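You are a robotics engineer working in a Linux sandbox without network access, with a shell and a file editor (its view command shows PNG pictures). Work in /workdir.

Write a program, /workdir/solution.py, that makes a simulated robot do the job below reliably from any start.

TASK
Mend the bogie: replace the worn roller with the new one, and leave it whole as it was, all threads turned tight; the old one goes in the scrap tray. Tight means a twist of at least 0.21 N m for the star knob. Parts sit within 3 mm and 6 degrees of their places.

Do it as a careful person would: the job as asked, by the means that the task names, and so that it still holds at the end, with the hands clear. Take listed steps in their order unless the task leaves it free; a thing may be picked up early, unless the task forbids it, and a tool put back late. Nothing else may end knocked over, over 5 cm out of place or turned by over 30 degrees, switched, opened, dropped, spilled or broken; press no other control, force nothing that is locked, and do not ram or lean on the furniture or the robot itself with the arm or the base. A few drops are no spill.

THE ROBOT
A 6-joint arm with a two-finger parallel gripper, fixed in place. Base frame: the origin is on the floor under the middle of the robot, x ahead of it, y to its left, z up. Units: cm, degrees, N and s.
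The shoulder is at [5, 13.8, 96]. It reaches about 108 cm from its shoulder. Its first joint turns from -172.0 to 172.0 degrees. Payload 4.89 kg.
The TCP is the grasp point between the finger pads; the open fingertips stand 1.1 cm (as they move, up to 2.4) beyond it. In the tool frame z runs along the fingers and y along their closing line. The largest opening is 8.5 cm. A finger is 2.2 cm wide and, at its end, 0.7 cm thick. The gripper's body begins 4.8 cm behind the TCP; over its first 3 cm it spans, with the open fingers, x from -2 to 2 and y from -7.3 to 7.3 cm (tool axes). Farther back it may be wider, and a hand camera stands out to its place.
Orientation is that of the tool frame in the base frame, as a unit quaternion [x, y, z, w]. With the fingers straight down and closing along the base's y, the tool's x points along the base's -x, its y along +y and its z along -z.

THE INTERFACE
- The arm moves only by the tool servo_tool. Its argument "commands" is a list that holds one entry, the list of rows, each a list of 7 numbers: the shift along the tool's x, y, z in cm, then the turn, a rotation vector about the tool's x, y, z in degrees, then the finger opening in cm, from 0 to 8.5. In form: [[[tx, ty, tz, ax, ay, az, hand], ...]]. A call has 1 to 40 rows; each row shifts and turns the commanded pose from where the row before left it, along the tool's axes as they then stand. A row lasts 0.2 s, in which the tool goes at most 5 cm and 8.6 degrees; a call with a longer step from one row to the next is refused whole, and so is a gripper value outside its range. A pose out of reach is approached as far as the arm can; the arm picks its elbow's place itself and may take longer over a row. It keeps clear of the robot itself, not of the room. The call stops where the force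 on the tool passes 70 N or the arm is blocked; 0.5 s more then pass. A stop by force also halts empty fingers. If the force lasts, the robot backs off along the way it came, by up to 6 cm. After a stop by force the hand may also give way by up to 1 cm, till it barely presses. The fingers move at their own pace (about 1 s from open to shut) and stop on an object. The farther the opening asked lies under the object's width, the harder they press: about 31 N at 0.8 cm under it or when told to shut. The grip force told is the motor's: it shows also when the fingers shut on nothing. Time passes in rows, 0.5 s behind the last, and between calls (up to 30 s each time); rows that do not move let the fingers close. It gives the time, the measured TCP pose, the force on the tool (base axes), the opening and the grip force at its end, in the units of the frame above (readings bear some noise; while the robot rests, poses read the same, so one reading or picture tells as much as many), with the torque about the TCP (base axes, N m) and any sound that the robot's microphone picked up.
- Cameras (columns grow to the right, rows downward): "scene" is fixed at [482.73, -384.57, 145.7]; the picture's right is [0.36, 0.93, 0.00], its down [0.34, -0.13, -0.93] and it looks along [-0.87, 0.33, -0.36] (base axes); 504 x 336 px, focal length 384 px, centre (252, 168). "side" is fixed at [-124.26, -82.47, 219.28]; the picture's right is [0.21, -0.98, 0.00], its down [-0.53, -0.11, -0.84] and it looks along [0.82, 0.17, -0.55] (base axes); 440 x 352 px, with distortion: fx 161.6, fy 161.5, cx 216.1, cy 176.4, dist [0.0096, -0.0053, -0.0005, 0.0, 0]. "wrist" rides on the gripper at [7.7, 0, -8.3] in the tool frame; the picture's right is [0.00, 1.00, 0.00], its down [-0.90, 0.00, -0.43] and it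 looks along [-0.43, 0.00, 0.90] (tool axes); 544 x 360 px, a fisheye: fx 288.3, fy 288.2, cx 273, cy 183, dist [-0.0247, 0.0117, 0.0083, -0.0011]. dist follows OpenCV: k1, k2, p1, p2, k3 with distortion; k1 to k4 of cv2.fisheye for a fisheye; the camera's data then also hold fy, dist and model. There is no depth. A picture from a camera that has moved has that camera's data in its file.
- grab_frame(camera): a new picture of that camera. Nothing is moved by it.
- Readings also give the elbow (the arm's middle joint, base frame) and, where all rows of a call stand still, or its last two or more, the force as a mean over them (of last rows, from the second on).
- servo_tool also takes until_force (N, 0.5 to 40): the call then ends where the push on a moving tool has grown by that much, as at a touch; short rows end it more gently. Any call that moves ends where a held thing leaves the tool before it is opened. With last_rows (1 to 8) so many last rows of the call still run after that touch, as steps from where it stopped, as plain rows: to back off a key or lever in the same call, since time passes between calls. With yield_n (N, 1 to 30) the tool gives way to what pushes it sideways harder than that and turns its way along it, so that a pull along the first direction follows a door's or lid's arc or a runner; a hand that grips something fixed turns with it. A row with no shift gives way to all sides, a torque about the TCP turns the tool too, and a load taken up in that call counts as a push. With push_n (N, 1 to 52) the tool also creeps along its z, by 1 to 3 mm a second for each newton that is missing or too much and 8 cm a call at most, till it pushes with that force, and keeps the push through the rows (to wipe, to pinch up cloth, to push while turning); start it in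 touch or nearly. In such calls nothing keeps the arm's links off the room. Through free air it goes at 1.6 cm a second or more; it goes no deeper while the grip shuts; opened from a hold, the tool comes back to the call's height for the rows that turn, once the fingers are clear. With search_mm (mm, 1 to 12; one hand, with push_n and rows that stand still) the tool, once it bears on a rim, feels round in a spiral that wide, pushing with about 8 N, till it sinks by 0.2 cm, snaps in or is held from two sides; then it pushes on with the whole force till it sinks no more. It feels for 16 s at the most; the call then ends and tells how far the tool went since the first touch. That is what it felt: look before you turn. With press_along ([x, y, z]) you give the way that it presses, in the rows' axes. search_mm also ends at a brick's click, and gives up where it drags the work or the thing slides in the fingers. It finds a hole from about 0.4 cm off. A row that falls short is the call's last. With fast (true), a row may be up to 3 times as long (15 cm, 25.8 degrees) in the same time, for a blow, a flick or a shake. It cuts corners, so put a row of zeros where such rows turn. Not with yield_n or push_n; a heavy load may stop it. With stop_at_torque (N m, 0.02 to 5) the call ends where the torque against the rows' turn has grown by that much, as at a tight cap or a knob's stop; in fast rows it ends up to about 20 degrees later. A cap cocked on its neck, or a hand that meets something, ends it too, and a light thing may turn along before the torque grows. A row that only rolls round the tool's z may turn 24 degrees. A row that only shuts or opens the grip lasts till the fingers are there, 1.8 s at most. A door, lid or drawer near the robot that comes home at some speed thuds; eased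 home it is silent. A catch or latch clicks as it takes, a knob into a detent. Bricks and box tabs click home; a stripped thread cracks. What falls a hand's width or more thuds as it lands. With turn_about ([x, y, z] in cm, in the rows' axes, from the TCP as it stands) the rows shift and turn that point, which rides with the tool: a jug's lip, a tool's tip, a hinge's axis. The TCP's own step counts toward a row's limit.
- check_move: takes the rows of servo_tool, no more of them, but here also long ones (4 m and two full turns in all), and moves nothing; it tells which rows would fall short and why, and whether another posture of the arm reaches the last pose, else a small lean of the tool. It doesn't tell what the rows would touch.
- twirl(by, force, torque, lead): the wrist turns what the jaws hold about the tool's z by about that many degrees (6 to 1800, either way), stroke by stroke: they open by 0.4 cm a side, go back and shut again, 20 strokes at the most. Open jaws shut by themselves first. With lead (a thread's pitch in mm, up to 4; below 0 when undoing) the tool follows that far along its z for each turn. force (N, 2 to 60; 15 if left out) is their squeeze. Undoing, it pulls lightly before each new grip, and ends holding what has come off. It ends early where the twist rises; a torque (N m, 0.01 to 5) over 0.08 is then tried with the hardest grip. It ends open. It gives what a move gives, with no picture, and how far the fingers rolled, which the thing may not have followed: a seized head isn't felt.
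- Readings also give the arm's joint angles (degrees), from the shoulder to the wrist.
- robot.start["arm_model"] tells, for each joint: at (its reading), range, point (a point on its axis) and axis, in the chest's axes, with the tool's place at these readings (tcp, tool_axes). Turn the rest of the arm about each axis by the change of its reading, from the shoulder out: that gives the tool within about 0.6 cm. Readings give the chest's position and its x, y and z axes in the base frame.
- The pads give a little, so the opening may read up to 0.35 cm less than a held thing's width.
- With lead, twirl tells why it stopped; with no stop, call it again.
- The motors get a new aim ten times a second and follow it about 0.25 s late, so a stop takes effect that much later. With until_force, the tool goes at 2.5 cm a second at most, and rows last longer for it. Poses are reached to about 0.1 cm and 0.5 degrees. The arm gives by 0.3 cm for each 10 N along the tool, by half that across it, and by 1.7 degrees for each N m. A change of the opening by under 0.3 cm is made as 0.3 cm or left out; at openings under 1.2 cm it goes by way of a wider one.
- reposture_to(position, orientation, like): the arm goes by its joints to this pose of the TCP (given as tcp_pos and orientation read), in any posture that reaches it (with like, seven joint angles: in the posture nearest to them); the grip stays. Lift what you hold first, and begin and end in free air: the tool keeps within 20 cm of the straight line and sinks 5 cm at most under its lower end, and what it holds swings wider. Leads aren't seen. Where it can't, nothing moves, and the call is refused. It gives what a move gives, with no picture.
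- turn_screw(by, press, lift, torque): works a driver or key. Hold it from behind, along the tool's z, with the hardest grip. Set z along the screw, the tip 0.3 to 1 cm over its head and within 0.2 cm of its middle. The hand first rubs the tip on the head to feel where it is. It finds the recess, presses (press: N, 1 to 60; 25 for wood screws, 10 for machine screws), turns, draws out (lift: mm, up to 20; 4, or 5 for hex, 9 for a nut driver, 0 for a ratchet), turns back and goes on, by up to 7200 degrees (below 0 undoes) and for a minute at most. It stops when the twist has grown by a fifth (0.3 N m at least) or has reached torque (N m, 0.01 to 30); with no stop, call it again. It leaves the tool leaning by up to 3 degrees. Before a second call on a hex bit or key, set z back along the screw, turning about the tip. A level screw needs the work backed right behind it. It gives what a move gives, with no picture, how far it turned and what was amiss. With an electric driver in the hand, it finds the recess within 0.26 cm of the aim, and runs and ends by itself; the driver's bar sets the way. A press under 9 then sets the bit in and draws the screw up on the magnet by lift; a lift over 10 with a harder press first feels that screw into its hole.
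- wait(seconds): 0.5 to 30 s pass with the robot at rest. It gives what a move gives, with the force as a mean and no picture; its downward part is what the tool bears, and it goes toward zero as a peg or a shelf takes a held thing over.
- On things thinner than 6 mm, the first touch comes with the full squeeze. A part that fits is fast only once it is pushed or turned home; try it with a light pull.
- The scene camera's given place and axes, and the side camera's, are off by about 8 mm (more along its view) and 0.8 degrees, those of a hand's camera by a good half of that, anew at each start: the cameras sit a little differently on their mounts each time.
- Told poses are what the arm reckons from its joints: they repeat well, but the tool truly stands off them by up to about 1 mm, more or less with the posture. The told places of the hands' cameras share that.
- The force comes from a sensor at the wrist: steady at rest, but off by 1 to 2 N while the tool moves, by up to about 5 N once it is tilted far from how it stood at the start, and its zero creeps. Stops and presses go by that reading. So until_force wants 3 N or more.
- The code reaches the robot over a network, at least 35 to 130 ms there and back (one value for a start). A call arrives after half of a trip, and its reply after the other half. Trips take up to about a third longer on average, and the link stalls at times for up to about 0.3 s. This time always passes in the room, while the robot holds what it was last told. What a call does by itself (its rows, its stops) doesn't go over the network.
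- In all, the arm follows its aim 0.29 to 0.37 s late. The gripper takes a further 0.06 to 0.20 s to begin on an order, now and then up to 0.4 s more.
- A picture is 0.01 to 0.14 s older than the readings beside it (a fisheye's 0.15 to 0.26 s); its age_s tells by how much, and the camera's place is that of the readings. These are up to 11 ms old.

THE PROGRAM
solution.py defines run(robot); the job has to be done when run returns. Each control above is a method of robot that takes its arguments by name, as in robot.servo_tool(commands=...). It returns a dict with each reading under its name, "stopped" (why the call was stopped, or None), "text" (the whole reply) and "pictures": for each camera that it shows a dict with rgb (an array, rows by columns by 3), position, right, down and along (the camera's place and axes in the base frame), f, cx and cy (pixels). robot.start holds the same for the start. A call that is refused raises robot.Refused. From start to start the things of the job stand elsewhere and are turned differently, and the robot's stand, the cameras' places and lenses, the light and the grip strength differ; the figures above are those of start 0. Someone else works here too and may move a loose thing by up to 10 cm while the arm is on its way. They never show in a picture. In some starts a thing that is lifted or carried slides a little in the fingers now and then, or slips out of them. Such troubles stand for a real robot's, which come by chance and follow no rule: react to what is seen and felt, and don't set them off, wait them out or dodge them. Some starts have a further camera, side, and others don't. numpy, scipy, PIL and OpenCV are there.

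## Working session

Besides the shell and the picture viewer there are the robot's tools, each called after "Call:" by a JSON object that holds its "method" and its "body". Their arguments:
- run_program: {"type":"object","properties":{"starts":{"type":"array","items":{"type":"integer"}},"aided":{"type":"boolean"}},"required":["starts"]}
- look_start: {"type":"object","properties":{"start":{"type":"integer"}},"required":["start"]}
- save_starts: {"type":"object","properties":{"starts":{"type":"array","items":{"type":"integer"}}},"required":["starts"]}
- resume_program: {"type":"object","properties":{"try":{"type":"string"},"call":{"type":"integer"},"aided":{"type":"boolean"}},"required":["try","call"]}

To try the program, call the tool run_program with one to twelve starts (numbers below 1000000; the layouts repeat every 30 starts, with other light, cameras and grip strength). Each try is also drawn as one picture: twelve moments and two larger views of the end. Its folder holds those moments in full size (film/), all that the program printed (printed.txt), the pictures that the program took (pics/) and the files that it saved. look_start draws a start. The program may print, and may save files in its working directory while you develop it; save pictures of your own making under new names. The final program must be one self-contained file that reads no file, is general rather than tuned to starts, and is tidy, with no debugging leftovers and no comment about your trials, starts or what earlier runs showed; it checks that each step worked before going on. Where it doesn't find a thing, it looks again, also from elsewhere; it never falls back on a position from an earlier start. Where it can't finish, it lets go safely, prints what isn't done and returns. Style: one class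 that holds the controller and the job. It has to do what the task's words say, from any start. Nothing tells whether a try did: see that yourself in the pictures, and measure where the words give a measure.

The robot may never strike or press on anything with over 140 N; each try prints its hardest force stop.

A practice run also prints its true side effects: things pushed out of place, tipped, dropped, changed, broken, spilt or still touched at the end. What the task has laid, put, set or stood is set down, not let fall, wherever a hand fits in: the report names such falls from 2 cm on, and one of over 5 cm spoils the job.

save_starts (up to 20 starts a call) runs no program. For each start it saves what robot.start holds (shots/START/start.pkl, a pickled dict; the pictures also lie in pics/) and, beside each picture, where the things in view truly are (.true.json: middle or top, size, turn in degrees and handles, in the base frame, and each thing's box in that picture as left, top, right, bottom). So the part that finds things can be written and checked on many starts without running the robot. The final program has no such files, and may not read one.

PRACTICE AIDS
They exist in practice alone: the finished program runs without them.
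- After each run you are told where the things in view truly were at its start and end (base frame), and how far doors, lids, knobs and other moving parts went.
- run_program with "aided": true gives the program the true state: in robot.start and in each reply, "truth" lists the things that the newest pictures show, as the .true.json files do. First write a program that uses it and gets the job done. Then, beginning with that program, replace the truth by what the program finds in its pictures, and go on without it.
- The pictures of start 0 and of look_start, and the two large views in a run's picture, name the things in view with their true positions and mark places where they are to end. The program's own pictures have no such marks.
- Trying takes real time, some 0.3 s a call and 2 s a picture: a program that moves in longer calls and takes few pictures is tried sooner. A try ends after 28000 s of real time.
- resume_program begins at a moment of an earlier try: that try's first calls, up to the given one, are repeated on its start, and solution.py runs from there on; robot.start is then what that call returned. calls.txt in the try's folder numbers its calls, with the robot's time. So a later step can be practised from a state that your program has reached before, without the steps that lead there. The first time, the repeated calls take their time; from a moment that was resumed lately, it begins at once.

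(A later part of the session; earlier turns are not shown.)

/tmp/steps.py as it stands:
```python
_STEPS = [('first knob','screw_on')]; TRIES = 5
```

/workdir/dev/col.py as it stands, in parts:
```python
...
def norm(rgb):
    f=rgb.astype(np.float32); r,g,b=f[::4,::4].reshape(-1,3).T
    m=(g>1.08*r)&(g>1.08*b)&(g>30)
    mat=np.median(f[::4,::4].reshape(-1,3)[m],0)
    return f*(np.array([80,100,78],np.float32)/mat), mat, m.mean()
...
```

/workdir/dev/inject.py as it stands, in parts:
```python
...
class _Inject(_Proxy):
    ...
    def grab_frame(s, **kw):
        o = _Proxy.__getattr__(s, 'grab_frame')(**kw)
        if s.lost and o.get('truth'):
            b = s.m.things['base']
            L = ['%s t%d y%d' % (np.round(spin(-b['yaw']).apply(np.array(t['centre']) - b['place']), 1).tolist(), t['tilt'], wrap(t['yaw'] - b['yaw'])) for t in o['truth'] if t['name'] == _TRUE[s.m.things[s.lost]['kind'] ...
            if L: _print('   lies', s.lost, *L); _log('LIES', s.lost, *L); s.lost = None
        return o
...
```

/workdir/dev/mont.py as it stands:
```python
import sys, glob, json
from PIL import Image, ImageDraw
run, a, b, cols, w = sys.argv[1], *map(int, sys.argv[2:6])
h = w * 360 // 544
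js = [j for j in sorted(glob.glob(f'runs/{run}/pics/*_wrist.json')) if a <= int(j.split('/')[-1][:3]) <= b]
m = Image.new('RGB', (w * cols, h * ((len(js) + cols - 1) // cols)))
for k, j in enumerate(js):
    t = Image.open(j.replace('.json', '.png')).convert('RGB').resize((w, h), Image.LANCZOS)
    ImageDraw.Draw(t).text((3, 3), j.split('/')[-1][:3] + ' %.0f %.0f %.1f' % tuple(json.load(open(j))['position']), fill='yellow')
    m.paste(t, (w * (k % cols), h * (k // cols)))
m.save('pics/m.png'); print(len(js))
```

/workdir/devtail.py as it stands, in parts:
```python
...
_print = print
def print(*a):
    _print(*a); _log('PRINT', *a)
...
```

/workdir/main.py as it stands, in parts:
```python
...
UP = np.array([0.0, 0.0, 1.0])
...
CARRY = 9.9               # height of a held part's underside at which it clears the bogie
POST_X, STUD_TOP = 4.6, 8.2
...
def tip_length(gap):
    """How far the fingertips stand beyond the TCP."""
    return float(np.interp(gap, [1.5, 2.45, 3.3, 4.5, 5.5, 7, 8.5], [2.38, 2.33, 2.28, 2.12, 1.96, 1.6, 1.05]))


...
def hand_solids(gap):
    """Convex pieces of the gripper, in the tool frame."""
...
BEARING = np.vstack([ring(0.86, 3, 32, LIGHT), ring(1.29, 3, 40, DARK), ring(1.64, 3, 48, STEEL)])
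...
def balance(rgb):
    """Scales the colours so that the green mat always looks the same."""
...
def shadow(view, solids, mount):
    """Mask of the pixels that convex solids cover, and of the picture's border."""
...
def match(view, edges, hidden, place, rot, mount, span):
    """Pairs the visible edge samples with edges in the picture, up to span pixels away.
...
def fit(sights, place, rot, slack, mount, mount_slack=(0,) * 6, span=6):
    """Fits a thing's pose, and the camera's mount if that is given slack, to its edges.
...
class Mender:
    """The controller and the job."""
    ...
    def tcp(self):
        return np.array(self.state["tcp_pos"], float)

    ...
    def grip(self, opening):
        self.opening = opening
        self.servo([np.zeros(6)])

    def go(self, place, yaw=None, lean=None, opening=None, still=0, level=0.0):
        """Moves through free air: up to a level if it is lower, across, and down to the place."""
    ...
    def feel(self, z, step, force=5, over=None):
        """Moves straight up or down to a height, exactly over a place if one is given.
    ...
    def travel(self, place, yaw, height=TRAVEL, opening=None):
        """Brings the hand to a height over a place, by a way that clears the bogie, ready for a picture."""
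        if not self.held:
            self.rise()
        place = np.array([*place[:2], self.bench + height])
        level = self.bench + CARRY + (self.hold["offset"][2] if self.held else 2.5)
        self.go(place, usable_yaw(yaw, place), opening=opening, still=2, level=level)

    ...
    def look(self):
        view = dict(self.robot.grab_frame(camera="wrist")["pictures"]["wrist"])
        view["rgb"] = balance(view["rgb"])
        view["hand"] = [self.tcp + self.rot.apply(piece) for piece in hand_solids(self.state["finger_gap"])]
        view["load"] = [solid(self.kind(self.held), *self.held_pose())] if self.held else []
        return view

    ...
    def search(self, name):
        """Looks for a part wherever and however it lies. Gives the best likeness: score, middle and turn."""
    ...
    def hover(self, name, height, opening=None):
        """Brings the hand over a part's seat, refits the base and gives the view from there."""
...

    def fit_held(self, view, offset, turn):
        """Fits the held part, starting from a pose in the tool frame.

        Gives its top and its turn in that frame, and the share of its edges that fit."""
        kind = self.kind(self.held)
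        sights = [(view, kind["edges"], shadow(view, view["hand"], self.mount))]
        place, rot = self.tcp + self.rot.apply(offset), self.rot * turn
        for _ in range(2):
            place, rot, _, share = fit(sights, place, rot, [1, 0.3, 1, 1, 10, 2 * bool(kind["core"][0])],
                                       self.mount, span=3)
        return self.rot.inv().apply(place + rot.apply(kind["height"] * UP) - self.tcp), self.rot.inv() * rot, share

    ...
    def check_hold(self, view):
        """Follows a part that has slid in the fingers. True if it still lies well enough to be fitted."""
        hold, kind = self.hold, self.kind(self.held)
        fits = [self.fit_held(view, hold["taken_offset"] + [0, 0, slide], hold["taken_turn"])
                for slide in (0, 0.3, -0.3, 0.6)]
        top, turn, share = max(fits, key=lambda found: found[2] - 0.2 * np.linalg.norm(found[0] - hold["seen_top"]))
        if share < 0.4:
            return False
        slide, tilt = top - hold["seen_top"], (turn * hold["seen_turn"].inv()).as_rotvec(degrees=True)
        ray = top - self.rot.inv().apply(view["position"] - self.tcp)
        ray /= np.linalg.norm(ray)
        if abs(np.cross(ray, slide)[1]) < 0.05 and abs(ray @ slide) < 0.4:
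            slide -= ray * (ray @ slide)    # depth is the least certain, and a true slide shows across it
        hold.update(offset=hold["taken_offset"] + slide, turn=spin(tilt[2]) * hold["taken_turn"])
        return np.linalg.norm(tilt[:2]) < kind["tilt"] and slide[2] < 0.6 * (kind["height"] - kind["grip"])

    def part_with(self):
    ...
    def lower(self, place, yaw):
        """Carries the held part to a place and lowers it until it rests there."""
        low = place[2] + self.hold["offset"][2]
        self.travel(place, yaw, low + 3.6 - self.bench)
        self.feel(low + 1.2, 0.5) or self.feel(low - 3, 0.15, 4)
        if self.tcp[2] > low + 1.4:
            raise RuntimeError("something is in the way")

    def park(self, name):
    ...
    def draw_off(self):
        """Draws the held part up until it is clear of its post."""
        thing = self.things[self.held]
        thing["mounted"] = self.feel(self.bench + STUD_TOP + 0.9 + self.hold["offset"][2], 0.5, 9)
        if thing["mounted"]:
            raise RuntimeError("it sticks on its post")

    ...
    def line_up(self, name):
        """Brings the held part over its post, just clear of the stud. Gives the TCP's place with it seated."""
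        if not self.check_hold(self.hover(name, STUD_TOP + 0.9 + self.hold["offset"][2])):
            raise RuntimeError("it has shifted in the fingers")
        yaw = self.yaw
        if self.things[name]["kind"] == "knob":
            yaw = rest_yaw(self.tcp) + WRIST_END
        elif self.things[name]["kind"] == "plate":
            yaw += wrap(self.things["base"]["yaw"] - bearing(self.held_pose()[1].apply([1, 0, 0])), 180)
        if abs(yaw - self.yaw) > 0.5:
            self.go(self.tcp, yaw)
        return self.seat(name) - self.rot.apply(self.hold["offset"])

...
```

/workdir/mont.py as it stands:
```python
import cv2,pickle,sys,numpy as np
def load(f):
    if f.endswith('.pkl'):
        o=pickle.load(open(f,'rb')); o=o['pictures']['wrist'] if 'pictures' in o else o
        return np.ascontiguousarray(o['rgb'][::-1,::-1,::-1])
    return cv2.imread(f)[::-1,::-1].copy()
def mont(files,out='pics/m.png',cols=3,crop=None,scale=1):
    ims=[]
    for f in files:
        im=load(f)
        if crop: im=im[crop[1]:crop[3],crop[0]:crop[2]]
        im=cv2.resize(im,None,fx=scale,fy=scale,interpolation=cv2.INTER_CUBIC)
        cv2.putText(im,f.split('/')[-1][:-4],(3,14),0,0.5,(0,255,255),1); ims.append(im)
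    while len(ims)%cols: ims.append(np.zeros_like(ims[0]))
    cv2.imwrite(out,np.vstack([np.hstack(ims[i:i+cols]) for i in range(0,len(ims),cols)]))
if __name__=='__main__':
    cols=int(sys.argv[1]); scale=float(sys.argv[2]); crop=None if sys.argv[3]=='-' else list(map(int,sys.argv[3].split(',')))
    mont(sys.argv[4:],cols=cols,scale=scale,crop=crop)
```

```bash
cd /workdir && python3 dev/mont.py 043_start155 139 165 4 380; ls runs/043_start155; cat devtail.py; for n in 141 143 147 150 155 159; do python3 -c "
import json;d=json.load(open('runs/043_start155/pics/${n}_wrist.json'));print($n,d['position'],d['along'])"; done
```

```text
7
calls.txt
film
film.png
pics
printed.txt
solution.py


# ======== development wrapper ========
import pickle as _pk, sys as _sys, time as _time, traceback as _tb
_LOG = open('log.txt', 'w')
def _log(*a):
    _LOG.write(' '.join(str(np.round(x, 3).tolist()) if isinstance(x, (np.ndarray, float, np.floating)) else str(x) for x in a) + '\n'); _LOG.flush()
def _where():
    f = _sys._getframe(2); n = []
    while f:
        if isinstance(f.f_locals.get('self'), Mender) and f.f_code.co_name not in ('servo', 'mend', 'attempt', 'take', 'wrapped', 'take_apart', 'put_together', '<genexpr>', 'track_down'): n.append(f.f_code.co_name)
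        f = f.f_back
    return '<'.join(n[:4])
_KNOWN = {'text', 'time', 'tcp_pos', 'orientation', 'contact_force', 'mean force', 'torque', 'finger_gap', 'gripper_force', 'joint angles', 'elbow', 'chest position', 'chest axes', 'pictures', 'truth'}
class _Proxy:
    def __init__(s, r):
        s.r = r; s.start = r.start; s.Refused = r.Refused; s.n = 0; s.k = 0; s.m = None
    def __getattr__(s, name):
        fn = getattr(s.r, name)
        def call(**kw):
            o = fn(**kw); s.n += 1
            if name == 'grab_frame':
                m = s.m; s.k += 1
                _pk.dump(dict(pictures=o['pictures'], truth=o.get('truth'), reading={k: v for k, v in m.state.items() if k not in ('pictures', 'truth')},
                              me={k: v for k, v in m.__dict__.items() if k in ('opening', 'mount', 'bench', 'things', 'held', 'hold')}), open('v%03d.pkl' % s.k, 'wb'))
                _log(s.n, 'PIC v%03d' % s.k, _where())
                if o.get('truth'):
                    _log('      truth', '; '.join('%s %s y%d t%d' % (t['name'], t['centre'], t['yaw'], t['tilt']) for t in o['truth'] if 'tilt' in t and t['name'] not in ('leaflet', 'oil can') and np.hypot(*(np.array(t['centre'][:2]) - m.tcp[:2])) < (7 if m.held or 'hover' in _where() else 16)))
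            elif 'tcp_pos' in o:
                z = Rot.from_quat(o['orientation']).apply([0, 0, 1])
                _log(s.n, 't', o['time'], _where(), {k: v for k, v in kw.items() if k not in ('commands', 'fast')} or '', 'p', o['tcp_pos'], 'tilt', np.round(np.degrees(z[:2]), 1), 'j6', o['joint angles'][-1], 'F', o['contact_force'], 'Tz', o['torque'][2], 'gap', o['finger_gap'], 'gf', o['gripper_force'], (o['stopped'] or '')[:150], ' | '.join(l for l in o['text'].split('\n') if ':' not in l))
                odd = {k: v for k, v in o.items() if k not in _KNOWN and not k.startswith(('stopped', 'joints allow'))}
                if odd: _log('      ODD', odd)
                if 'search_mm' in kw: _log('     ', o['text'].split('chest axes')[-1][50:].replace('\n', ' | '))
            return o
        return call
_fit = fit
def fit(sights, place, rot, slack, mount, *a, **k):
    r = _fit(sights, place, rot, slack, mount, *a, **k)
    if _sys._getframe(1).f_code.co_name not in ('fit_held', 'fit_face'): _log('      fit', _sys._getframe(1).f_code.co_name, 'at', r[0], 'moved', rot.inv().apply(r[0] - place), 'turn', np.round((rot.inv() * r[1]).as_rotvec(degrees=True), 2), 'share %.2f' % r[3])
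    return r
def _wrap(name, after):
    fn = getattr(Mender, name)
    def wrapped(self, *a, **k):
        r = fn(self, *a, **k); after(self, a, r); return r
    setattr(Mender, name, wrapped)
_wrap('spot', lambda s, a, r: _log('      spot', a[1], '%.2f' % r[0], r[1], r[2]))
_wrap('best_pose', lambda s, a, r: _log('      pose', a[0], '%.2f' % r[0], np.round(r[1], 2), 'tilt %.0f' % np.degrees(np.arccos(abs(r[2].apply(UP)[2])))))
_wrap('note_hold', lambda s, a, r: _log('      hold', s.hold['offset'], 'seen', s.hold['seen_top']))
_wrap('check_hold', lambda s, a, r: _log('      check_hold', r, s.hold['offset'], np.round((s.hold['turn'] * s.hold['taken_turn'].inv()).as_rotvec(degrees=True), 1)))
_wrap('fit_held', lambda s, a, r: _sys._getframe(2).f_code.co_name != 'note_hold' and _log('      held: slide', r[0] - s.hold['seen_top'], 'tilt', np.round((r[1] * s.hold['seen_turn'].inv()).as_rotvec(degrees=True), 1), 'share %.2f' % r[2]))
_wrap('seated', lambda s, a, r: _log('      seated', r, s.held_pose()[0] - s.seat(a[0])))
_wrap('calibrate', lambda s, a, r: (_log('      mount', s.mount, 'bench', s.bench, s.things['base']), _pk.dump(s.mat, open('mat.pkl', 'wb'))))
_print = print
def print(*a):
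    _print(*a); _log('PRINT', *a)
def run(robot):
    p = _Proxy(robot); m = Mender(p); p.m = m; t0 = _time.time()
    try:
        m.mend()
    except Exception:
        _log(_tb.format_exc()); _print(_tb.format_exc()[-600:])
    _print('sim', m.state['time'], 'real %.0f' % (_time.time() - t0))
141 [39.32, 32.83, 97.4] [-0.3777, 0.1972, -0.9047]
143 [30.88, 48.65, 95.45] [-0.43, 0.0563, -0.901]
147 [30.85, 48.74, 87.08] [-0.4302, 0.0562, -0.9009]
150 [47.05, 48.43, 98.58] [0.3014, 0.3068, -0.9028]
155 [46.25, 58.95, 97.35] [-0.4292, 0.0525, -0.9016]
159 [46.11, 58.94, 97.39] [-0.4238, 0.0487, -0.9044]
```

View /workdir/pics/m.png

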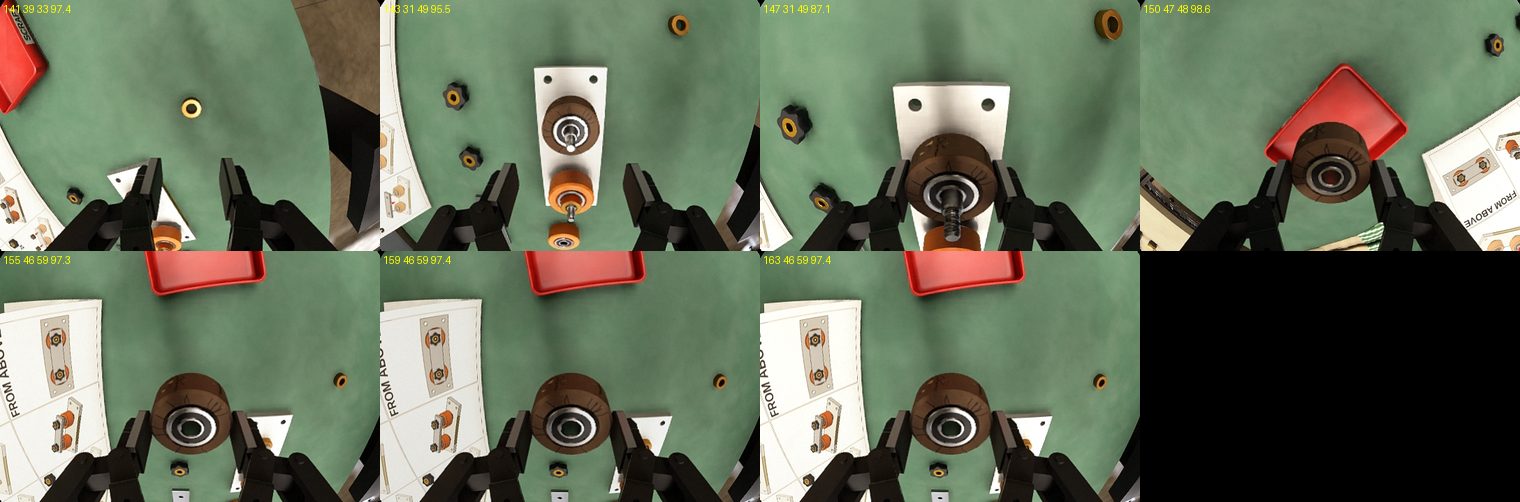

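```bash
cd /workdir && ls -la dev | head -70; cat res.sh; cat dev/quiet.py dev/collect.py dev/hide.py; ls runs | awk -F_ '{print $1}' | uniq -c | tail -20
```

```text
total 5788
drwxr-xr-x 2 agent agent    4096 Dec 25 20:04 .
drwxr-xr-x 8 agent agent    4096 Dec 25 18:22 ..
-rw-r--r-- 1 agent agent    7189 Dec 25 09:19 cal.pkl
-rw-r--r-- 1 agent agent    2347 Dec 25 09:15 col.py
-rw-r--r-- 1 agent agent    1816 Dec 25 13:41 collect.py
-rw-r--r-- 1 agent agent     606 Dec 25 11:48 crop.py
-rw-r--r-- 1 agent agent 5303936 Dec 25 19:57 crowded.pkl
-rw-r--r-- 1 agent agent    1390 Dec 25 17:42 endcheck.py
-rw-r--r-- 1 agent agent     862 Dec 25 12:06 exp_drag.py
-rw-r--r-- 1 agent agent    1408 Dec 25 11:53 exp_flip.py
-rw-r--r-- 1 agent agent    1192 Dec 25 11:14 exp_reach.py
-rw-r--r-- 1 agent agent    1171 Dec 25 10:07 exp_settle.py
-rw-r--r-- 1 agent agent     691 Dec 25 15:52 exp_twist.py
-rw-r--r-- 1 agent agent     877 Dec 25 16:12 exp_twist2.py
-rw-r--r-- 1 agent agent     662 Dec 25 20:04 hide.py
-rw-r--r-- 1 agent agent    3474 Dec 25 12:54 inject.py
-rw-r--r-- 1 agent agent   46665 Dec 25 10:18 main_v1.py
-rw-r--r-- 1 agent agent   48371 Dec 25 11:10 main_v2.py
-rw-r--r-- 1 agent agent   49345 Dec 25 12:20 main_v3.py
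-rw-r--r-- 1 agent agent   61010 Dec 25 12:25 main_v4.py
-rw-r--r-- 1 agent agent   64576 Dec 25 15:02 main_v5.py
-rw-r--r-- 1 agent agent   65958 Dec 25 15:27 main_v6.py
-rw-r--r-- 1 agent agent   66731 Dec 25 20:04 main_v7.py
-rw-r--r-- 1 agent agent     472 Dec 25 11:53 mk.py
-rw-r--r-- 1 agent agent     649 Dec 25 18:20 mont.py
-rw-r--r-- 1 agent agent     688 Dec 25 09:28 off.py
-rw-r--r-- 1 agent agent     728 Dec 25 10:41 ov.py
-rw-r--r-- 1 agent agent     126 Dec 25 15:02 quiet.py
-rw-r--r-- 1 agent agent     415 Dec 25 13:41 res.py
-rw-r--r-- 1 agent agent     618 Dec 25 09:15 t1.py
-rw-r--r-- 1 agent agent    1396 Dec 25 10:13 t10.py
-rw-r--r-- 1 agent agent     966 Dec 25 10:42 t11.py
-rw-r--r-- 1 agent agent    1152 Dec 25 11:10 t12.py
-rw-r--r-- 1 agent agent    1276 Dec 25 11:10 t13.py
-rw-r--r-- 1 agent agent     681 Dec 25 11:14 t14.py
-rw-r--r-- 1 agent agent    2222 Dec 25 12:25 t15.py
-rw-r--r-- 1 agent agent     546 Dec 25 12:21 t16.py
-rw-r--r-- 1 agent agent    2729 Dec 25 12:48 t17.py
-rw-r--r-- 1 agent agent     613 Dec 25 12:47 t18.py
-rw-r--r-- 1 agent agent    1301 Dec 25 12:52 t19.py
-rw-r--r-- 1 agent agent    1311 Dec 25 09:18 t2.py
-rw-r--r-- 1 agent agent     688 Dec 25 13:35 t20.py
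-rw-r--r-- 1 agent agent    1178 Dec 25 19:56 t21.py
-rw-r--r-- 1 agent agent    1167 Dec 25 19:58 t22.py
-rw-r--r-- 1 agent agent     648 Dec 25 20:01 t23.py
-rw-r--r-- 1 agent agent    1930 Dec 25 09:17 t3.py
-rw-r--r-- 1 agent agent     527 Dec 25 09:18 t4.py
-rw-r--r-- 1 agent agent    1671 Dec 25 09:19 t5.py
-rw-r--r-- 1 agent agent    1986 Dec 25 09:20 t6.py
-rw-r--r-- 1 agent agent     816 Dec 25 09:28 t7.py
-rw-r--r-- 1 agent agent     950 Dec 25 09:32 t8.py
-rw-r--r-- 1 agent agent     323 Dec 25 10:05 t9.py
-rw-r--r-- 1 agent agent    1923 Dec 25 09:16 tv.py
-rw-r--r-- 1 agent agent     909 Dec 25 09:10 v0.py
-rw-r--r-- 1 agent agent    7486 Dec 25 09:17 vis.py
-rw-r--r-- 1 agent agent     275 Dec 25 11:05 vw.py
#!/bin/bash
# res.sh run state "[(name, action), ...]" [tries]
echo "_STEPS = $3; TRIES = ${4:-4}" > /tmp/steps.py
python3 dev/mk.py runs/$1/state$(printf %03d $2).pkl dev/inject.py dev/collect.py dev/res.py /tmp/steps.py

_TRUE = {'knob': 'star knob', 'spacer': 'bronze spacer', 'plate': 'bridge plate', 'roller': 'roller', 'worn': 'worn roller'}


# ======== development only: logs the real search against the truth ========
def _truth(self, name, ks):
    others = [self.pose(o)[0] + self.kind(o)['height'] / 2 * UP for o in self.things if o != name and self.things[o]['kind'] == self.things[name]['kind']]
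    for k in ks:
        for t in _pk.load(open('v%03d.pkl' % k, 'rb'))['truth'] or []:
            if t['name'] == _TRUE[self.things[name]['kind']] and all(np.linalg.norm(o - t['centre']) > 1 for o in others): return t
_sights_round = Mender.sights_round
def sights_round(self, name, centre, height):
    sights = _sights_round(self, name, centre, height); k = self.robot.k
    self.robot.t = _truth(self, name, (k - 2, k - 1, k))
    _pk.dump(dict(name=name, centre=centre, height=height, k=k, mat=self.mat, truth=self.robot.t), open('s%03d.pkl' % k, 'wb'))
    if self.robot.t and self.robot.t['centre'][2] < 70: _print('   on the floor'); raise SystemExit
    return sights
Mender.sights_round = sights_round
def _tell(self, a, r):
    t = _truth(self, a[0], range(self.robot.k, max(self.robot.k - 20, 0), -1))
    _print('   s%d %.2f' % (self.robot.k, r[0]), t and 'e%.1f t%.0f/%d z%.1f' % (np.linalg.norm(r[1] - t['centre']), np.degrees(np.arccos(min(1, abs(r[2].apply(UP)[2])))), t['tilt'], t['centre'][2] - self.bench))
_wrap('search', _tell)
for _n in ('rescue', 'drag', 'roll_over'):
    def _mk(n, fn):
        def wrapped(self, *a): _print('   ' + n, self.robot.n); return fn(self, *a)
        return wrapped
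    setattr(Mender, _n, _mk(_n, getattr(Mender, _n)))
_p0 = _print
def _print(*a):
    if not (a and str(a[0]).startswith(('   lies', 'INJECT')) ) and 'turned with' not in str(a[0]) and not ('slipped' in str(a[0]) and _print.__dict__.pop('inj', 0)): _p0(*a)
    elif str(a[0]).startswith('INJECT'): _p0('I', *a[1:4]); _print.inj = 1


# development only: hides a knob on the base before the plate goes on
_put_on = Mender.put_on
def put_on(self, name):
    if name == 'plate' and not getattr(self, 'hid', 0):
        knob = 'first knob' if self.robot.start['tcp_pos'][0] * 100 % 2 < 1 else 'second knob'
        was = dict(self.things[knob]); base = self.things['base']
        self.take(knob); self.hover('plate', 14)
        self.lower(base['place'] + 1.2 * UP + 1.0 * heading(base['yaw'] + 90), self.work_yaw('plate')); self.release(); self.rise()
        self.things[knob].update(was); self.hid = 1; _print('   hid', knob, self.robot.n)
    return _put_on(self, name)
Mender.put_on = put_on
      1 024
      1 025
      1 026
     12 027
     12 028
      1 029
      1 030
      1 031
      1 032
      1 033
      1 034
     12 035
     12 036
      1 037
     12 038
      2 039
      1 040
      3 041
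     12 042
     12 043
```

```bash
cd /workdir && cat runs/043_start155/pics/150_wrist.json; grep -h "held: slide" runs/*/log.txt 2>/dev/null | python3 -c "
import sys,re,numpy as np
v=[]
for l in sys.stdin:
    m=re.search(r'slide \[(.*?)\].*share ([0-9.]+)',l)
    s=[float(x) for x in m.group(1).split(',')]
    if float(m.group(2))>0.7: v.append(s[2])
v=np.array(v);print(len(v),np.histogram(v,[-3,-1,-.5,-.2,.2,.5,1,1.5,3]))"
```

```text
{"position": [47.05, 48.43, 98.58], "right": [-0.7171, 0.6969, -0.0024], "down": [0.6285, 0.6482, 0.4301], "along": [0.3014, 0.3068, -0.9028], "f": 288.3, "cx": 273.0, "cy": 183.0, "fy": 288.2, "dist": [-0.0247, 0.0117, 0.0083, -0.0011], "model": "fisheye", "age_s": 0.213}828 (array([  0,   0,   1, 794,  31,   2,   0,   0]), array([-3. , -1. , -0.5, -0.2,  0.2,  0.5,  1. ,  1.5,  3. ]))
```

```bash
cd /workdir && cat > solution.py <<'EOF'
def run(robot):
    s = robot.start
    print(s['tcp_pos'], s['orientation'], s['finger_gap'], s['gripper_force'])
    o = robot.grab_frame(camera="wrist")
    for t in o['truth']:
        if 'worn' in t['name']: print(t)
EOF
cat dev/inject.py dev/res.py dev/mk.py
```

```text
# ======== development only: lets go of a carried part on purpose, to test the recovery ========
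SALT, CHANCE, TRIES = 3, 0.8, 6
_TRUE = {'knob': 'star knob', 'spacer': 'bronze spacer', 'plate': 'bridge plate', 'roller': 'roller', 'worn': 'worn roller'}
class _Inject(_Proxy):
    def __init__(s, r):
        super().__init__(r)
        s.rng = np.random.default_rng([SALT, *np.abs(np.round(np.array(r.start['tcp_pos']))).astype(int)])
        s.episode = None; s.mode = None; s.lost = None; s.step = -1; s.first = s.rng.integers(0, 5); s.done = 0
    def grab_frame(s, **kw):
        o = _Proxy.__getattr__(s, 'grab_frame')(**kw)
        if s.lost and o.get('truth'):
            b = s.m.things['base']
            L = ['%s t%d y%d' % (np.round(spin(-b['yaw']).apply(np.array(t['centre']) - b['place']), 1).tolist(), t['tilt'], wrap(t['yaw'] - b['yaw'])) for t in o['truth'] if t['name'] == _TRUE[s.m.things[s.lost]['kind']]]
            if L: _print('   lies', s.lost, *L); _log('LIES', s.lost, *L); s.lost = None
        return o
    def servo_tool(s, **kw):
        call = _Proxy.__getattr__(s, 'servo_tool'); m = s.m
        if not m.held or s.step < s.first or s.done >= 1: return call(**kw)
        if m.hold is not s.episode:
            s.episode = m.hold; s.mode = s.rng.choice(['near', 'hover', 'any'], p=[0.55, 0.25, 0.2]) if s.rng.random() < CHANCE else None
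        rows = [list(r) for r in kw['commands'][0]]; where = _where(); k = None
        p, r, path = m.tcp, m.rot, []
        for row in rows:
            p = p + r.apply(row[:3]); r = r * Rot.from_rotvec(row[3:6], degrees=True); path.append(p)
        path = np.array(path); b = m.things['base']
        if 'travel' in where and np.linalg.norm((path[-1] - m.tcp)[:2]) > 8:
            if s.mode == 'any': k = s.rng.integers(1, len(rows) - 2)
            if s.mode == 'near' or s.mode == 'hover' and 'line_up' not in where:
                ok = [i for i in range(1, len(rows) - 2) if box_distance(path[i - 1], b['place'], b['yaw'], (10, 3.8)) < 4 and path[i - 1][2] > m.bench + 11]
                if ok: k = s.rng.choice(ok)
        elif s.mode == 'hover' and ('put_on' in where or 'start_thread' in where): k = 0
        if k is None: return call(**kw)
        rows = (rows + [[0] * 7] * 2)[:k + 1] + [[0] * 7] if k else [[0] * 7, [0] * 7]
        for row in rows[k:]: row[6] = m.kind(m.held)['width'] + 0.6
        call(commands=[rows], fast=True)
        o = dict(call(commands=[[[0] * 6 + [m.opening]]])); o['stopped'] = 'injected'
        s.lost = m.held; s.done += 1
        st = {a: v for a, v in m.__dict__.items() if a not in ('robot', 'state')}
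        _pk.dump(st, open('state%03d.pkl' % s.n, 'wb'))
        _print('INJECT call', s.n, m.held, s.mode, 'at', np.round(spin(-b['yaw']).apply(np.array(o['tcp_pos']) - b['place']), 1)); _log('INJECT', m.held, s.mode)
        return o
_attempt = Mender.attempt
def attempt(self, action, name):
    self.robot.step += 1; self.robot.done = 0; count = [0]
    def limited(name):
        count[0] += 1
        if count[0] > TRIES: raise SystemExit
        action(name)
    return _attempt(self, limited, name)
Mender.attempt = attempt
def run(robot):
    p = _Inject(robot); m = Mender(p); p.m = m; t0 = _time.time()
    try:
        m.mend()
    except SystemExit:
        _print('gave up')
    except Exception:
        _log(_tb.format_exc()); _print(_tb.format_exc()[-600:])
    _print('sim', m.state['time'], 'real %.0f' % (_time.time() - t0))


def run(robot):
    p = _Inject(robot); p.first = 99; m = Mender(p); p.m = m; m.__dict__.update(_STATE); m.part_with(); t0 = _time.time()
    m.let_go()
    try:
        for name, action in _STEPS: _print(name, m.attempt(getattr(m, action), name))
    except SystemExit: _print('gave up')
    except Exception: _print(_tb.format_exc()[-600:])
    _print('sim', m.state['time'], 'real %.0f' % (_time.time() - t0))
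# mk.py <state pickle or -> <tail files...>: builds solution.py with a restored Mender state
import sys,zlib,base64
s=open('/workdir/main.py').read()+open('/workdir/devtail.py').read()
if sys.argv[1]!='-':
    b=base64.b64encode(zlib.compress(open(sys.argv[1],'rb').read())).decode()
    s+='\nimport zlib as _z, base64 as _b\n_STATE=_pk.loads(_z.decompress(_b.b64decode("%s")))\n'%b
for f in sys.argv[2:]: s+='\n'+open(f).read()
open('/workdir/solution.py','w').write(s)
```

Call:
{"method": "resume_program", "body": {"try": "043_start155", "call": 114, "aided": true}}

```text
start 155: the program ran to its end; ended at 253 s after 1 calls; force stops 0; side effects: none; picture: runs/044_start155/film.png
truly, at the start (base frame, cm): bogie base middle [18.7, 50.2, 78.1], turned -7.0 degrees; roller middle [14.1, 50.8, 77.8], turned -7.0 degrees; roller middle [0.8, 53.7, 75.5], turned 170.0 degrees; bridge plate middle [18.7, 50.2, 80.9], turned -7.0 degrees; star knob middle [14.1, 50.8, 82.1], turned -7.0 degrees; star knob middle [23.2, 49.7, 82.1], turned -7.0 degrees; worn roller middle [23.2, 49.7, 77.8], turned -7.0 degrees; scrap top [55.0, 57.2, 74.4], turned 3.0 degrees
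truly, at the end (base frame, cm): bogie base middle [18.7, 50.2, 78.1], turned -7.0 degrees; bronze spacer middle [14.1, 50.8, 79.8], turned -7.0 degrees; roller middle [14.1, 50.8, 77.8], turned -7.0 degrees; bronze spacer middle [32.7, 36.3, 74.5], turned -27.0 degrees; roller middle [0.8, 53.7, 75.5], turned 170.0 degrees; bridge plate middle [3.7, 66.3, 74.4], turned -7.0 degrees; star knob middle [18.6, 64.3, 74.8], turned 119.0 degrees; star knob middle [27.6, 63.3, 74.8], turned 122.0 degrees; worn roller middle [23.2, 49.7, 77.8], turned -7.0 degrees; leaflet middle [29.9, 84.3, 87.3], turned -15.0 degrees; scrap tray middle [55.0, 57.2, 75.6], turned 3.0 degrees
[23.26, 49.66, 87.16] [0.998, -0.064, -0.002, -0.001] 7.2 0.1
{'name': 'worn roller', 'centre': [23.2, 49.7, 77.8], 'size': [5.5, 5.5, 3.0], 'yaw': -7.0, 'tilt': 0, 'foot_top_z': [76.3, 79.3]}
```

Call:
{"method": "resume_program", "body": {"try": "043_start155", "call": 119, "aided": true}}

```text
start 155: the program ran to its end; ended at 265 s after 1 calls; force stops 0; side effects: gu worn is still touched; picture: runs/045_start155/film.png
truly, at the start (base frame, cm): bogie base middle [18.7, 50.2, 78.1], turned -7.0 degrees; roller middle [14.1, 50.8, 77.8], turned -7.0 degrees; roller middle [0.8, 53.7, 75.5], turned 170.0 degrees; bridge plate middle [18.7, 50.2, 80.9], turned -7.0 degrees; star knob middle [14.1, 50.8, 82.1], turned -7.0 degrees; star knob middle [23.2, 49.7, 82.1], turned -7.0 degrees; worn roller middle [23.2, 49.7, 77.8], turned -7.0 degrees; scrap top [55.0, 57.2, 74.4], turned 3.0 degrees
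truly, at the end (base frame, cm): bogie base middle [18.7, 50.2, 78.1], turned -7.0 degrees; bronze spacer middle [14.1, 50.8, 75.7], turned -7.0 degrees; roller middle [14.1, 50.8, 77.8], turned -7.0 degrees; bronze spacer middle [23.2, 49.7, 75.7], turned -7.0 degrees; bronze spacer middle [32.7, 36.3, 74.5], turned -27.0 degrees; star knob middle [18.6, 64.3, 74.8], turned 119.0 degrees; star knob middle [27.6, 63.3, 74.8], turned 122.0 degrees; worn roller middle [52.5, 53.9, 89.2], turned -134.0 degrees; scrap top [55.0, 57.2, 74.4], turned 3.0 degrees; scrap tray middle [55.0, 57.2, 75.6], turned 3.0 degrees; leaflet middle [29.9, 84.3, 87.3], turned -15.0 degrees; work gloves middle [75.0, 84.9, 75.3], turned -14.0 degrees
[52.44, 53.96, 90.21] [-0.39, 0.921, -0.001, 0.0] 5.47 34.8
{'name': 'worn roller', 'centre': [52.5, 53.9, 89.2], 'size': [5.5, 5.5, 3.0], 'yaw': -134.0, 'tilt': 0, 'foot_top_z': [87.7, 90.7]}
```

Call:
{"method": "resume_program", "body": {"try": "043_start155", "call": 118, "aided": true}}

```text
start 155: the program ran to its end; ended at 262 s after 1 calls; force stops 0; side effects: gu worn is still touched; picture: runs/046_start155/film.png
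truly, at the start (base frame, cm): bogie base middle [18.7, 50.2, 78.1], turned -7.0 degrees; roller middle [14.1, 50.8, 77.8], turned -7.0 degrees; roller middle [0.8, 53.7, 75.5], turned 170.0 degrees; bridge plate middle [18.7, 50.2, 80.9], turned -7.0 degrees; star knob middle [14.1, 50.8, 82.1], turned -7.0 degrees; star knob middle [23.2, 49.7, 82.1], turned -7.0 degrees; worn roller middle [23.2, 49.7, 77.8], turned -7.0 degrees; scrap top [55.0, 57.2, 74.4], turned 3.0 degrees
truly, at the end (base frame, cm): bogie base middle [18.7, 50.2, 78.1], turned -7.0 degrees; bronze spacer middle [23.2, 49.7, 75.7], turned -7.0 degrees; bronze spacer middle [32.7, 36.3, 74.5], turned -27.0 degrees; roller middle [0.8, 53.7, 75.5], turned 170.0 degrees; bridge plate middle [3.7, 66.3, 74.4], turned -7.0 degrees; star knob middle [18.6, 64.3, 74.8], turned 119.0 degrees; star knob middle [27.6, 63.3, 74.8], turned 122.0 degrees; worn roller middle [23.3, 49.7, 84.6], turned -7.0 degrees; scrap tray middle [55.0, 57.2, 75.6], turned 3.0 degrees; leaflet middle [29.9, 84.3, 87.3], turned -15.0 degrees
[23.22, 49.66, 85.64] [0.998, -0.064, -0.003, 0.0] 5.47 35.1
{'name': 'worn roller', 'centre': [23.3, 49.7, 84.6], 'size': [5.5, 5.5, 3.0], 'yaw': -7.0, 'tilt': 0, 'foot_top_z': [83.1, 86.1]}
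```

```bash
cd /workdir && ls runs/045_start155/pics; cat > dev/t24.py <<'EOF'
import sys, json, glob; sys.path.insert(0, '/workdir')
from main import *
from PIL import Image
def load(p):
    v = json.load(open(p.replace('.png', '.json'))); v = {k: (np.array(x) if isinstance(x, list) else x) for k, x in v.items()}
    v['rgb'] = balance(np.asarray(Image.open(p).convert('RGB'))); return v
def measure(p):
    v = load(p)
    C = np.stack([v['right'], v['down'], v['along']], 1); T = np.array([[0, 1, 0], [-.9, 0, -.43], [-.43, 0, .9]]).T
    R = Rot.from_matrix(C @ np.linalg.inv(T)); tcp = v['position'] - R.apply([7.7, 0, -8.3])
    hand = [tcp + R.apply(x) for x in hand_solids(5.47)]
    out = []
    for s in np.arange(-0.3, 2.6, 0.3):
        place, rot = tcp + R.apply([0, 0, 2.46 + s]), R * Rot.from_quat([0, 1, 0, 0])
        for _ in range(2):
            place, rot, _, share = fit([(v, BEARING, shadow(v, hand, np.zeros(6)))], place, rot, [1, .3, 1, 1, 10, 0], np.zeros(6), span=3)
        out.append((round(share, 2), round(s, 1), np.round(R.inv().apply(place - tcp), 2).tolist(), round(np.degrees(np.arccos(rot.apply(UP)[2])), 1)))
    print(p, np.round(tcp, 2), *sorted(out, reverse=True)[:3], sep='\n   ')
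for p in sys.argv[1:]: measure(p)
ims = [Image.open(p).convert('RGB').crop((130, 130, 420, 360)) for p in sys.argv[1:]]
m = Image.new('RGB', (290 * len(ims), 230))
for i, im in enumerate(ims): m.paste(im, (290 * i, 0))
m.save('pics/m.png')
EOF
python3 dev/t24.py runs/043_start155/pics/{147,150,155,185}_wrist.png $(ls runs/045_start155/pics/*wrist.png | tail -1)
```

```text
152_wrist.json
152_wrist.png
runs/043_start155/pics/147_wrist.png
   [23.19 49.74 78.8 ]
   (np.float64(0.76), np.float64(0.3), [-1.05, 0.09, 3.19], np.float64(4.0))
   (np.float64(0.76), np.float64(-0.3), [-1.05, 0.09, 3.19], np.float64(4.0))
   (np.float64(0.75), np.float64(0.0), [-1.03, 0.08, 3.19], np.float64(3.8))
runs/043_start155/pics/150_wrist.png
   [52.42 53.93 90.27]
   (np.float64(0.86), np.float64(1.8), [-0.91, -0.02, 4.94], np.float64(2.1))
   (np.float64(0.86), np.float64(1.5), [-0.91, -0.02, 4.94], np.float64(2.1))
   (np.float64(0.86), np.float64(1.2), [-0.91, -0.02, 4.94], np.float64(2.1))
runs/043_start155/pics/155_wrist.png
   [38.6  59.9  89.06]
   (np.float64(0.87), np.float64(1.8), [-0.94, 0.08, 4.93], np.float64(3.0))
   (np.float64(0.87), np.float64(1.5), [-0.94, 0.07, 4.93], np.float64(3.0))
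   (np.float64(0.87), np.float64(1.2), [-0.94, 0.07, 4.93], np.float64(3.0))
runs/043_start155/pics/185_wrist.png
   [38.56 59.76 89.04]
   (np.float64(0.9), np.float64(1.8), [-0.94, 0.04, 4.91], np.float64(2.4))
   (np.float64(0.9), np.float64(1.5), [-0.94, 0.04, 4.91], np.float64(2.4))
   (np.float64(0.9), np.float64(1.2), [-0.94, 0.04, 4.91], np.float64(2.4))
runs/045_start155/pics/152_wrist.png
   [52.42 53.94 90.22]
   (np.float64(0.81), np.float64(0.3), [-0.89, -0.06, 3.16], np.float64(2.2))
   (np.float64(0.81), np.float64(0.0), [-0.89, -0.06, 3.16], np.float64(2.2))
   (np.float64(0.81), np.float64(-0.3), [-0.9, -0.06, 3.16], np.float64(2.3))
```

View /workdir/pics/m.png

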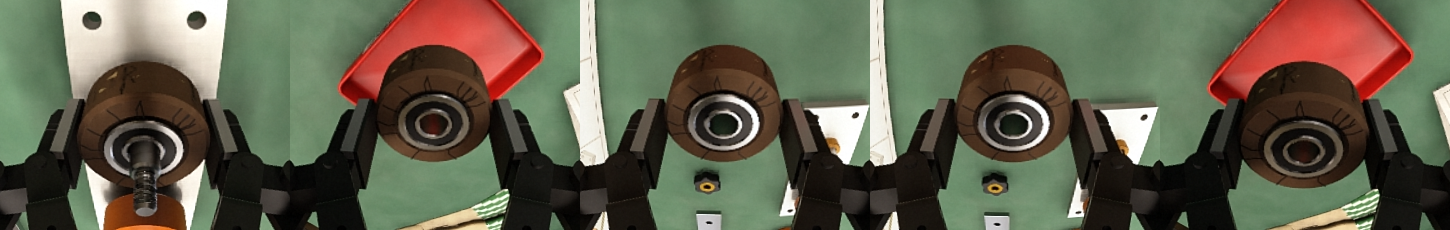

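```bash
cd /workdir && python3 - <<'EOF'
s = open('main.py').read()
def rep(a, b):
    global s
    assert s.count(a) == 1, a
    s = s.replace(a, b)
rep('''        level = self.bench + CARRY + (self.hold["offset"][2] if self.held else 2.5)
''', '''        level = self.bench + (self.carry_height(CARRY) if self.held else CARRY + 2.5)
''')
rep('''    def fit_held(self, view, offset, turn):
''', '''    def carry_height(self, underside=STUD_TOP + 0.9):
        """The TCP's height with the held part's underside at a height, and over the studs however far it slides."""
        kind = self.kind(self.held)
        return max(underside + self.hold["offset"][2], STUD_TOP + kind["height"] + tip_length(kind["width"]))

    def fit_held(self, view, offset, turn):
''')
rep('''        fits = [self.fit_held(view, hold["taken_offset"] + [0, 0, slide], hold["taken_turn"])
                for slide in (0, 0.3, -0.3, 0.6)]
        top, turn, share = max(fits, key=lambda found: found[2] - 0.2 * np.linalg.norm(found[0] - hold["seen_top"]))
''', '''        play = kind["height"] - kind["grip"]
        fits = [self.fit_held(view, hold["taken_offset"] + [0, 0, slide], hold["taken_turn"])
                for slide in np.arange(-0.3, play, 0.3)]
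        top, turn, share = max(fits, key=lambda found: (
            found[2] - 0.2 * np.linalg.norm(found[0] - hold["seen_top"]) / max(play, 1)))
''')
rep('''slide[2] < 0.6 * (kind["height"] - kind["grip"])
''', '''slide[2] < 0.6 * play
''')
rep('''        if self.tcp[2] > low + 1.4:
            raise RuntimeError("something is in the way")
''', '''        if self.tcp[2] > low + 1.4:    # allow for the worse case at the next place, which is first seen to be bare
            self.hold["offset"] = self.hold["offset"] + [0, 0, self.tcp[2] - low]
            raise RuntimeError("it hangs low in the fingers, or something is in the way")
''')
rep('''self.feel(self.bench + STUD_TOP + 0.9 + self.hold["offset"][2], 0.5, 9)''', '''self.feel(self.bench + self.carry_height(), 0.5, 9)''')
rep('''self.hover(name, STUD_TOP + 0.9 + self.hold["offset"][2])''', '''self.hover(name, self.carry_height())''')
open('main.py', 'w').write(s)
EOF
awk 'length>120' main.py; diff dev/main_v7.py main.py; ls runs/027_*/ | head -5; ls -d runs/*/ | wc -l; find runs -name 'v001.pkl' | wc -l
```

```text
451c451
<         level = self.bench + CARRY + (self.hold["offset"][2] if self.held else 2.5)
---
>         level = self.bench + (self.carry_height(CARRY) if self.held else CARRY + 2.5)
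846a847,851
>     def carry_height(self, underside=STUD_TOP + 0.9):
>         """The TCP's height with the held part's underside at a height, and over the studs however far it slides."""
>         kind = self.kind(self.held)
>         return max(underside + self.hold["offset"][2], STUD_TOP + kind["height"] + tip_length(kind["width"]))
> 
874a880
>         play = kind["height"] - kind["grip"]
876,877c882,884
<                 for slide in (0, 0.3, -0.3, 0.6)]
<         top, turn, share = max(fits, key=lambda found: found[2] - 0.2 * np.linalg.norm(found[0] - hold["seen_top"]))
---
>                 for slide in np.arange(-0.3, play, 0.3)]
>         top, turn, share = max(fits, key=lambda found: (
>             found[2] - 0.2 * np.linalg.norm(found[0] - hold["seen_top"]) / max(play, 1)))
886c893
<         return np.linalg.norm(tilt[:2]) < kind["tilt"] and slide[2] < 0.6 * (kind["height"] - kind["grip"])
---
>         return np.linalg.norm(tilt[:2]) < kind["tilt"] and slide[2] < 0.6 * play
967,968c974,976
<         if self.tcp[2] > low + 1.4:
<             raise RuntimeError("something is in the way")
---
>         if self.tcp[2] > low + 1.4:    # allow for the worse case at the next place, which is first seen to be bare
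>             self.hold["offset"] = self.hold["offset"] + [0, 0, self.tcp[2] - low]
>             raise RuntimeError("it hangs low in the fingers, or something is in the way")
1057c1065
<         thing["mounted"] = self.feel(self.bench + STUD_TOP + 0.9 + self.hold["offset"][2], 0.5, 9)
---
>         thing["mounted"] = self.feel(self.bench + self.carry_height(), 0.5, 9)
1113c1121
<         if not self.check_hold(self.hover(name, STUD_TOP + 0.9 + self.hold["offset"][2])):
---
>         if not self.check_hold(self.hover(name, self.carry_height())):
runs/027_start100/:
calls.txt
film
film.png
log.txt
190
66
```

```bash
cd /workdir && cat > dev/t25.py <<'EOF'
import sys, glob, pickle, copy, re, importlib.util, time, numpy as np
from multiprocessing import Pool
def mod(p, n):
    s = importlib.util.spec_from_file_location(n, p); m = importlib.util.module_from_spec(s); s.loader.exec_module(m); return m
A, B = mod('dev/main_v7.py', 'a'), mod('main.py', 'b')
class R:
    def __init__(s, d): s.start = d['reading']; s.d = d
    def grab_frame(s, camera): return dict(pictures=s.d['pictures'])
def one(p):
    d = pickle.load(open(p, 'rb')); out = []
    if not d['me']['held'] or 'seen_top' not in d['me']['hold']: return None
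    for M in (A, B):
        m = M.Mender(R(d)); m.__dict__.update(copy.deepcopy(d['me'])); t = time.process_time()
        ok = m.check_hold(m.look()); out.append((ok, m.hold['offset'].copy(), time.process_time() - t))
    return p, d['me']['held'], out
files = []
for log in sorted(glob.glob('runs/0[2-4]*/log.txt')):
    for l in open(log):
        g = re.match(r'\d+ PIC (v\d+) .*hover<line_up', l)
        if g: files.append(log.replace('log.txt', g.group(1) + '.pkl'))
import os
files = [f for f in files if os.path.exists(f)]
print(len(files))
with Pool(4) as pool: res = [r for r in pool.map(one, files) if r]
for p, name, (a, b) in res:
    if a[0] != b[0] or np.linalg.norm(a[1] - b[1]) > 0.03: print(p, name, a[0], b[0], np.round(a[1], 2), np.round(b[1], 2))
print(len(res), 'time', np.mean([r[2][0][2] for r in res]), np.max([r[2][1][2] for r in res]))
EOF
nproc; OMP_NUM_THREADS=1 OPENBLAS_NUM_THREADS=1 timeout 550 python3 dev/t25.py
```

```text
2
156
156 time 0.3555223465320512 1.3688827199999984
```

```bash
cd /workdir && cat > dev/slide.py <<'EOF'


# development only: takes a roller anew, higher up, without telling the program
_close_on = Mender.close_on
def close_on(self, name, bottom):
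    _close_on(self, name, bottom)
    seen = self.__dict__.setdefault('slid', set())
    if 'roller' in name and name not in seen:
        seen.add(name)
        s = np.random.default_rng([len(seen), int(self.robot.start['tcp_pos'][0] * 100)]).uniform(1.0, 2.2)
        self.held = None; self.grip(6.5); self.go(self.tcp + s * UP); self.grip(4.4); self.held = name
        _print('   slid', name, round(s, 2), self.robot.n)
Mender.close_on = close_on
EOF
cat main.py devtail.py dev/quiet.py dev/collect.py dev/slide.py > solution.py
```

```text
(no output)
```

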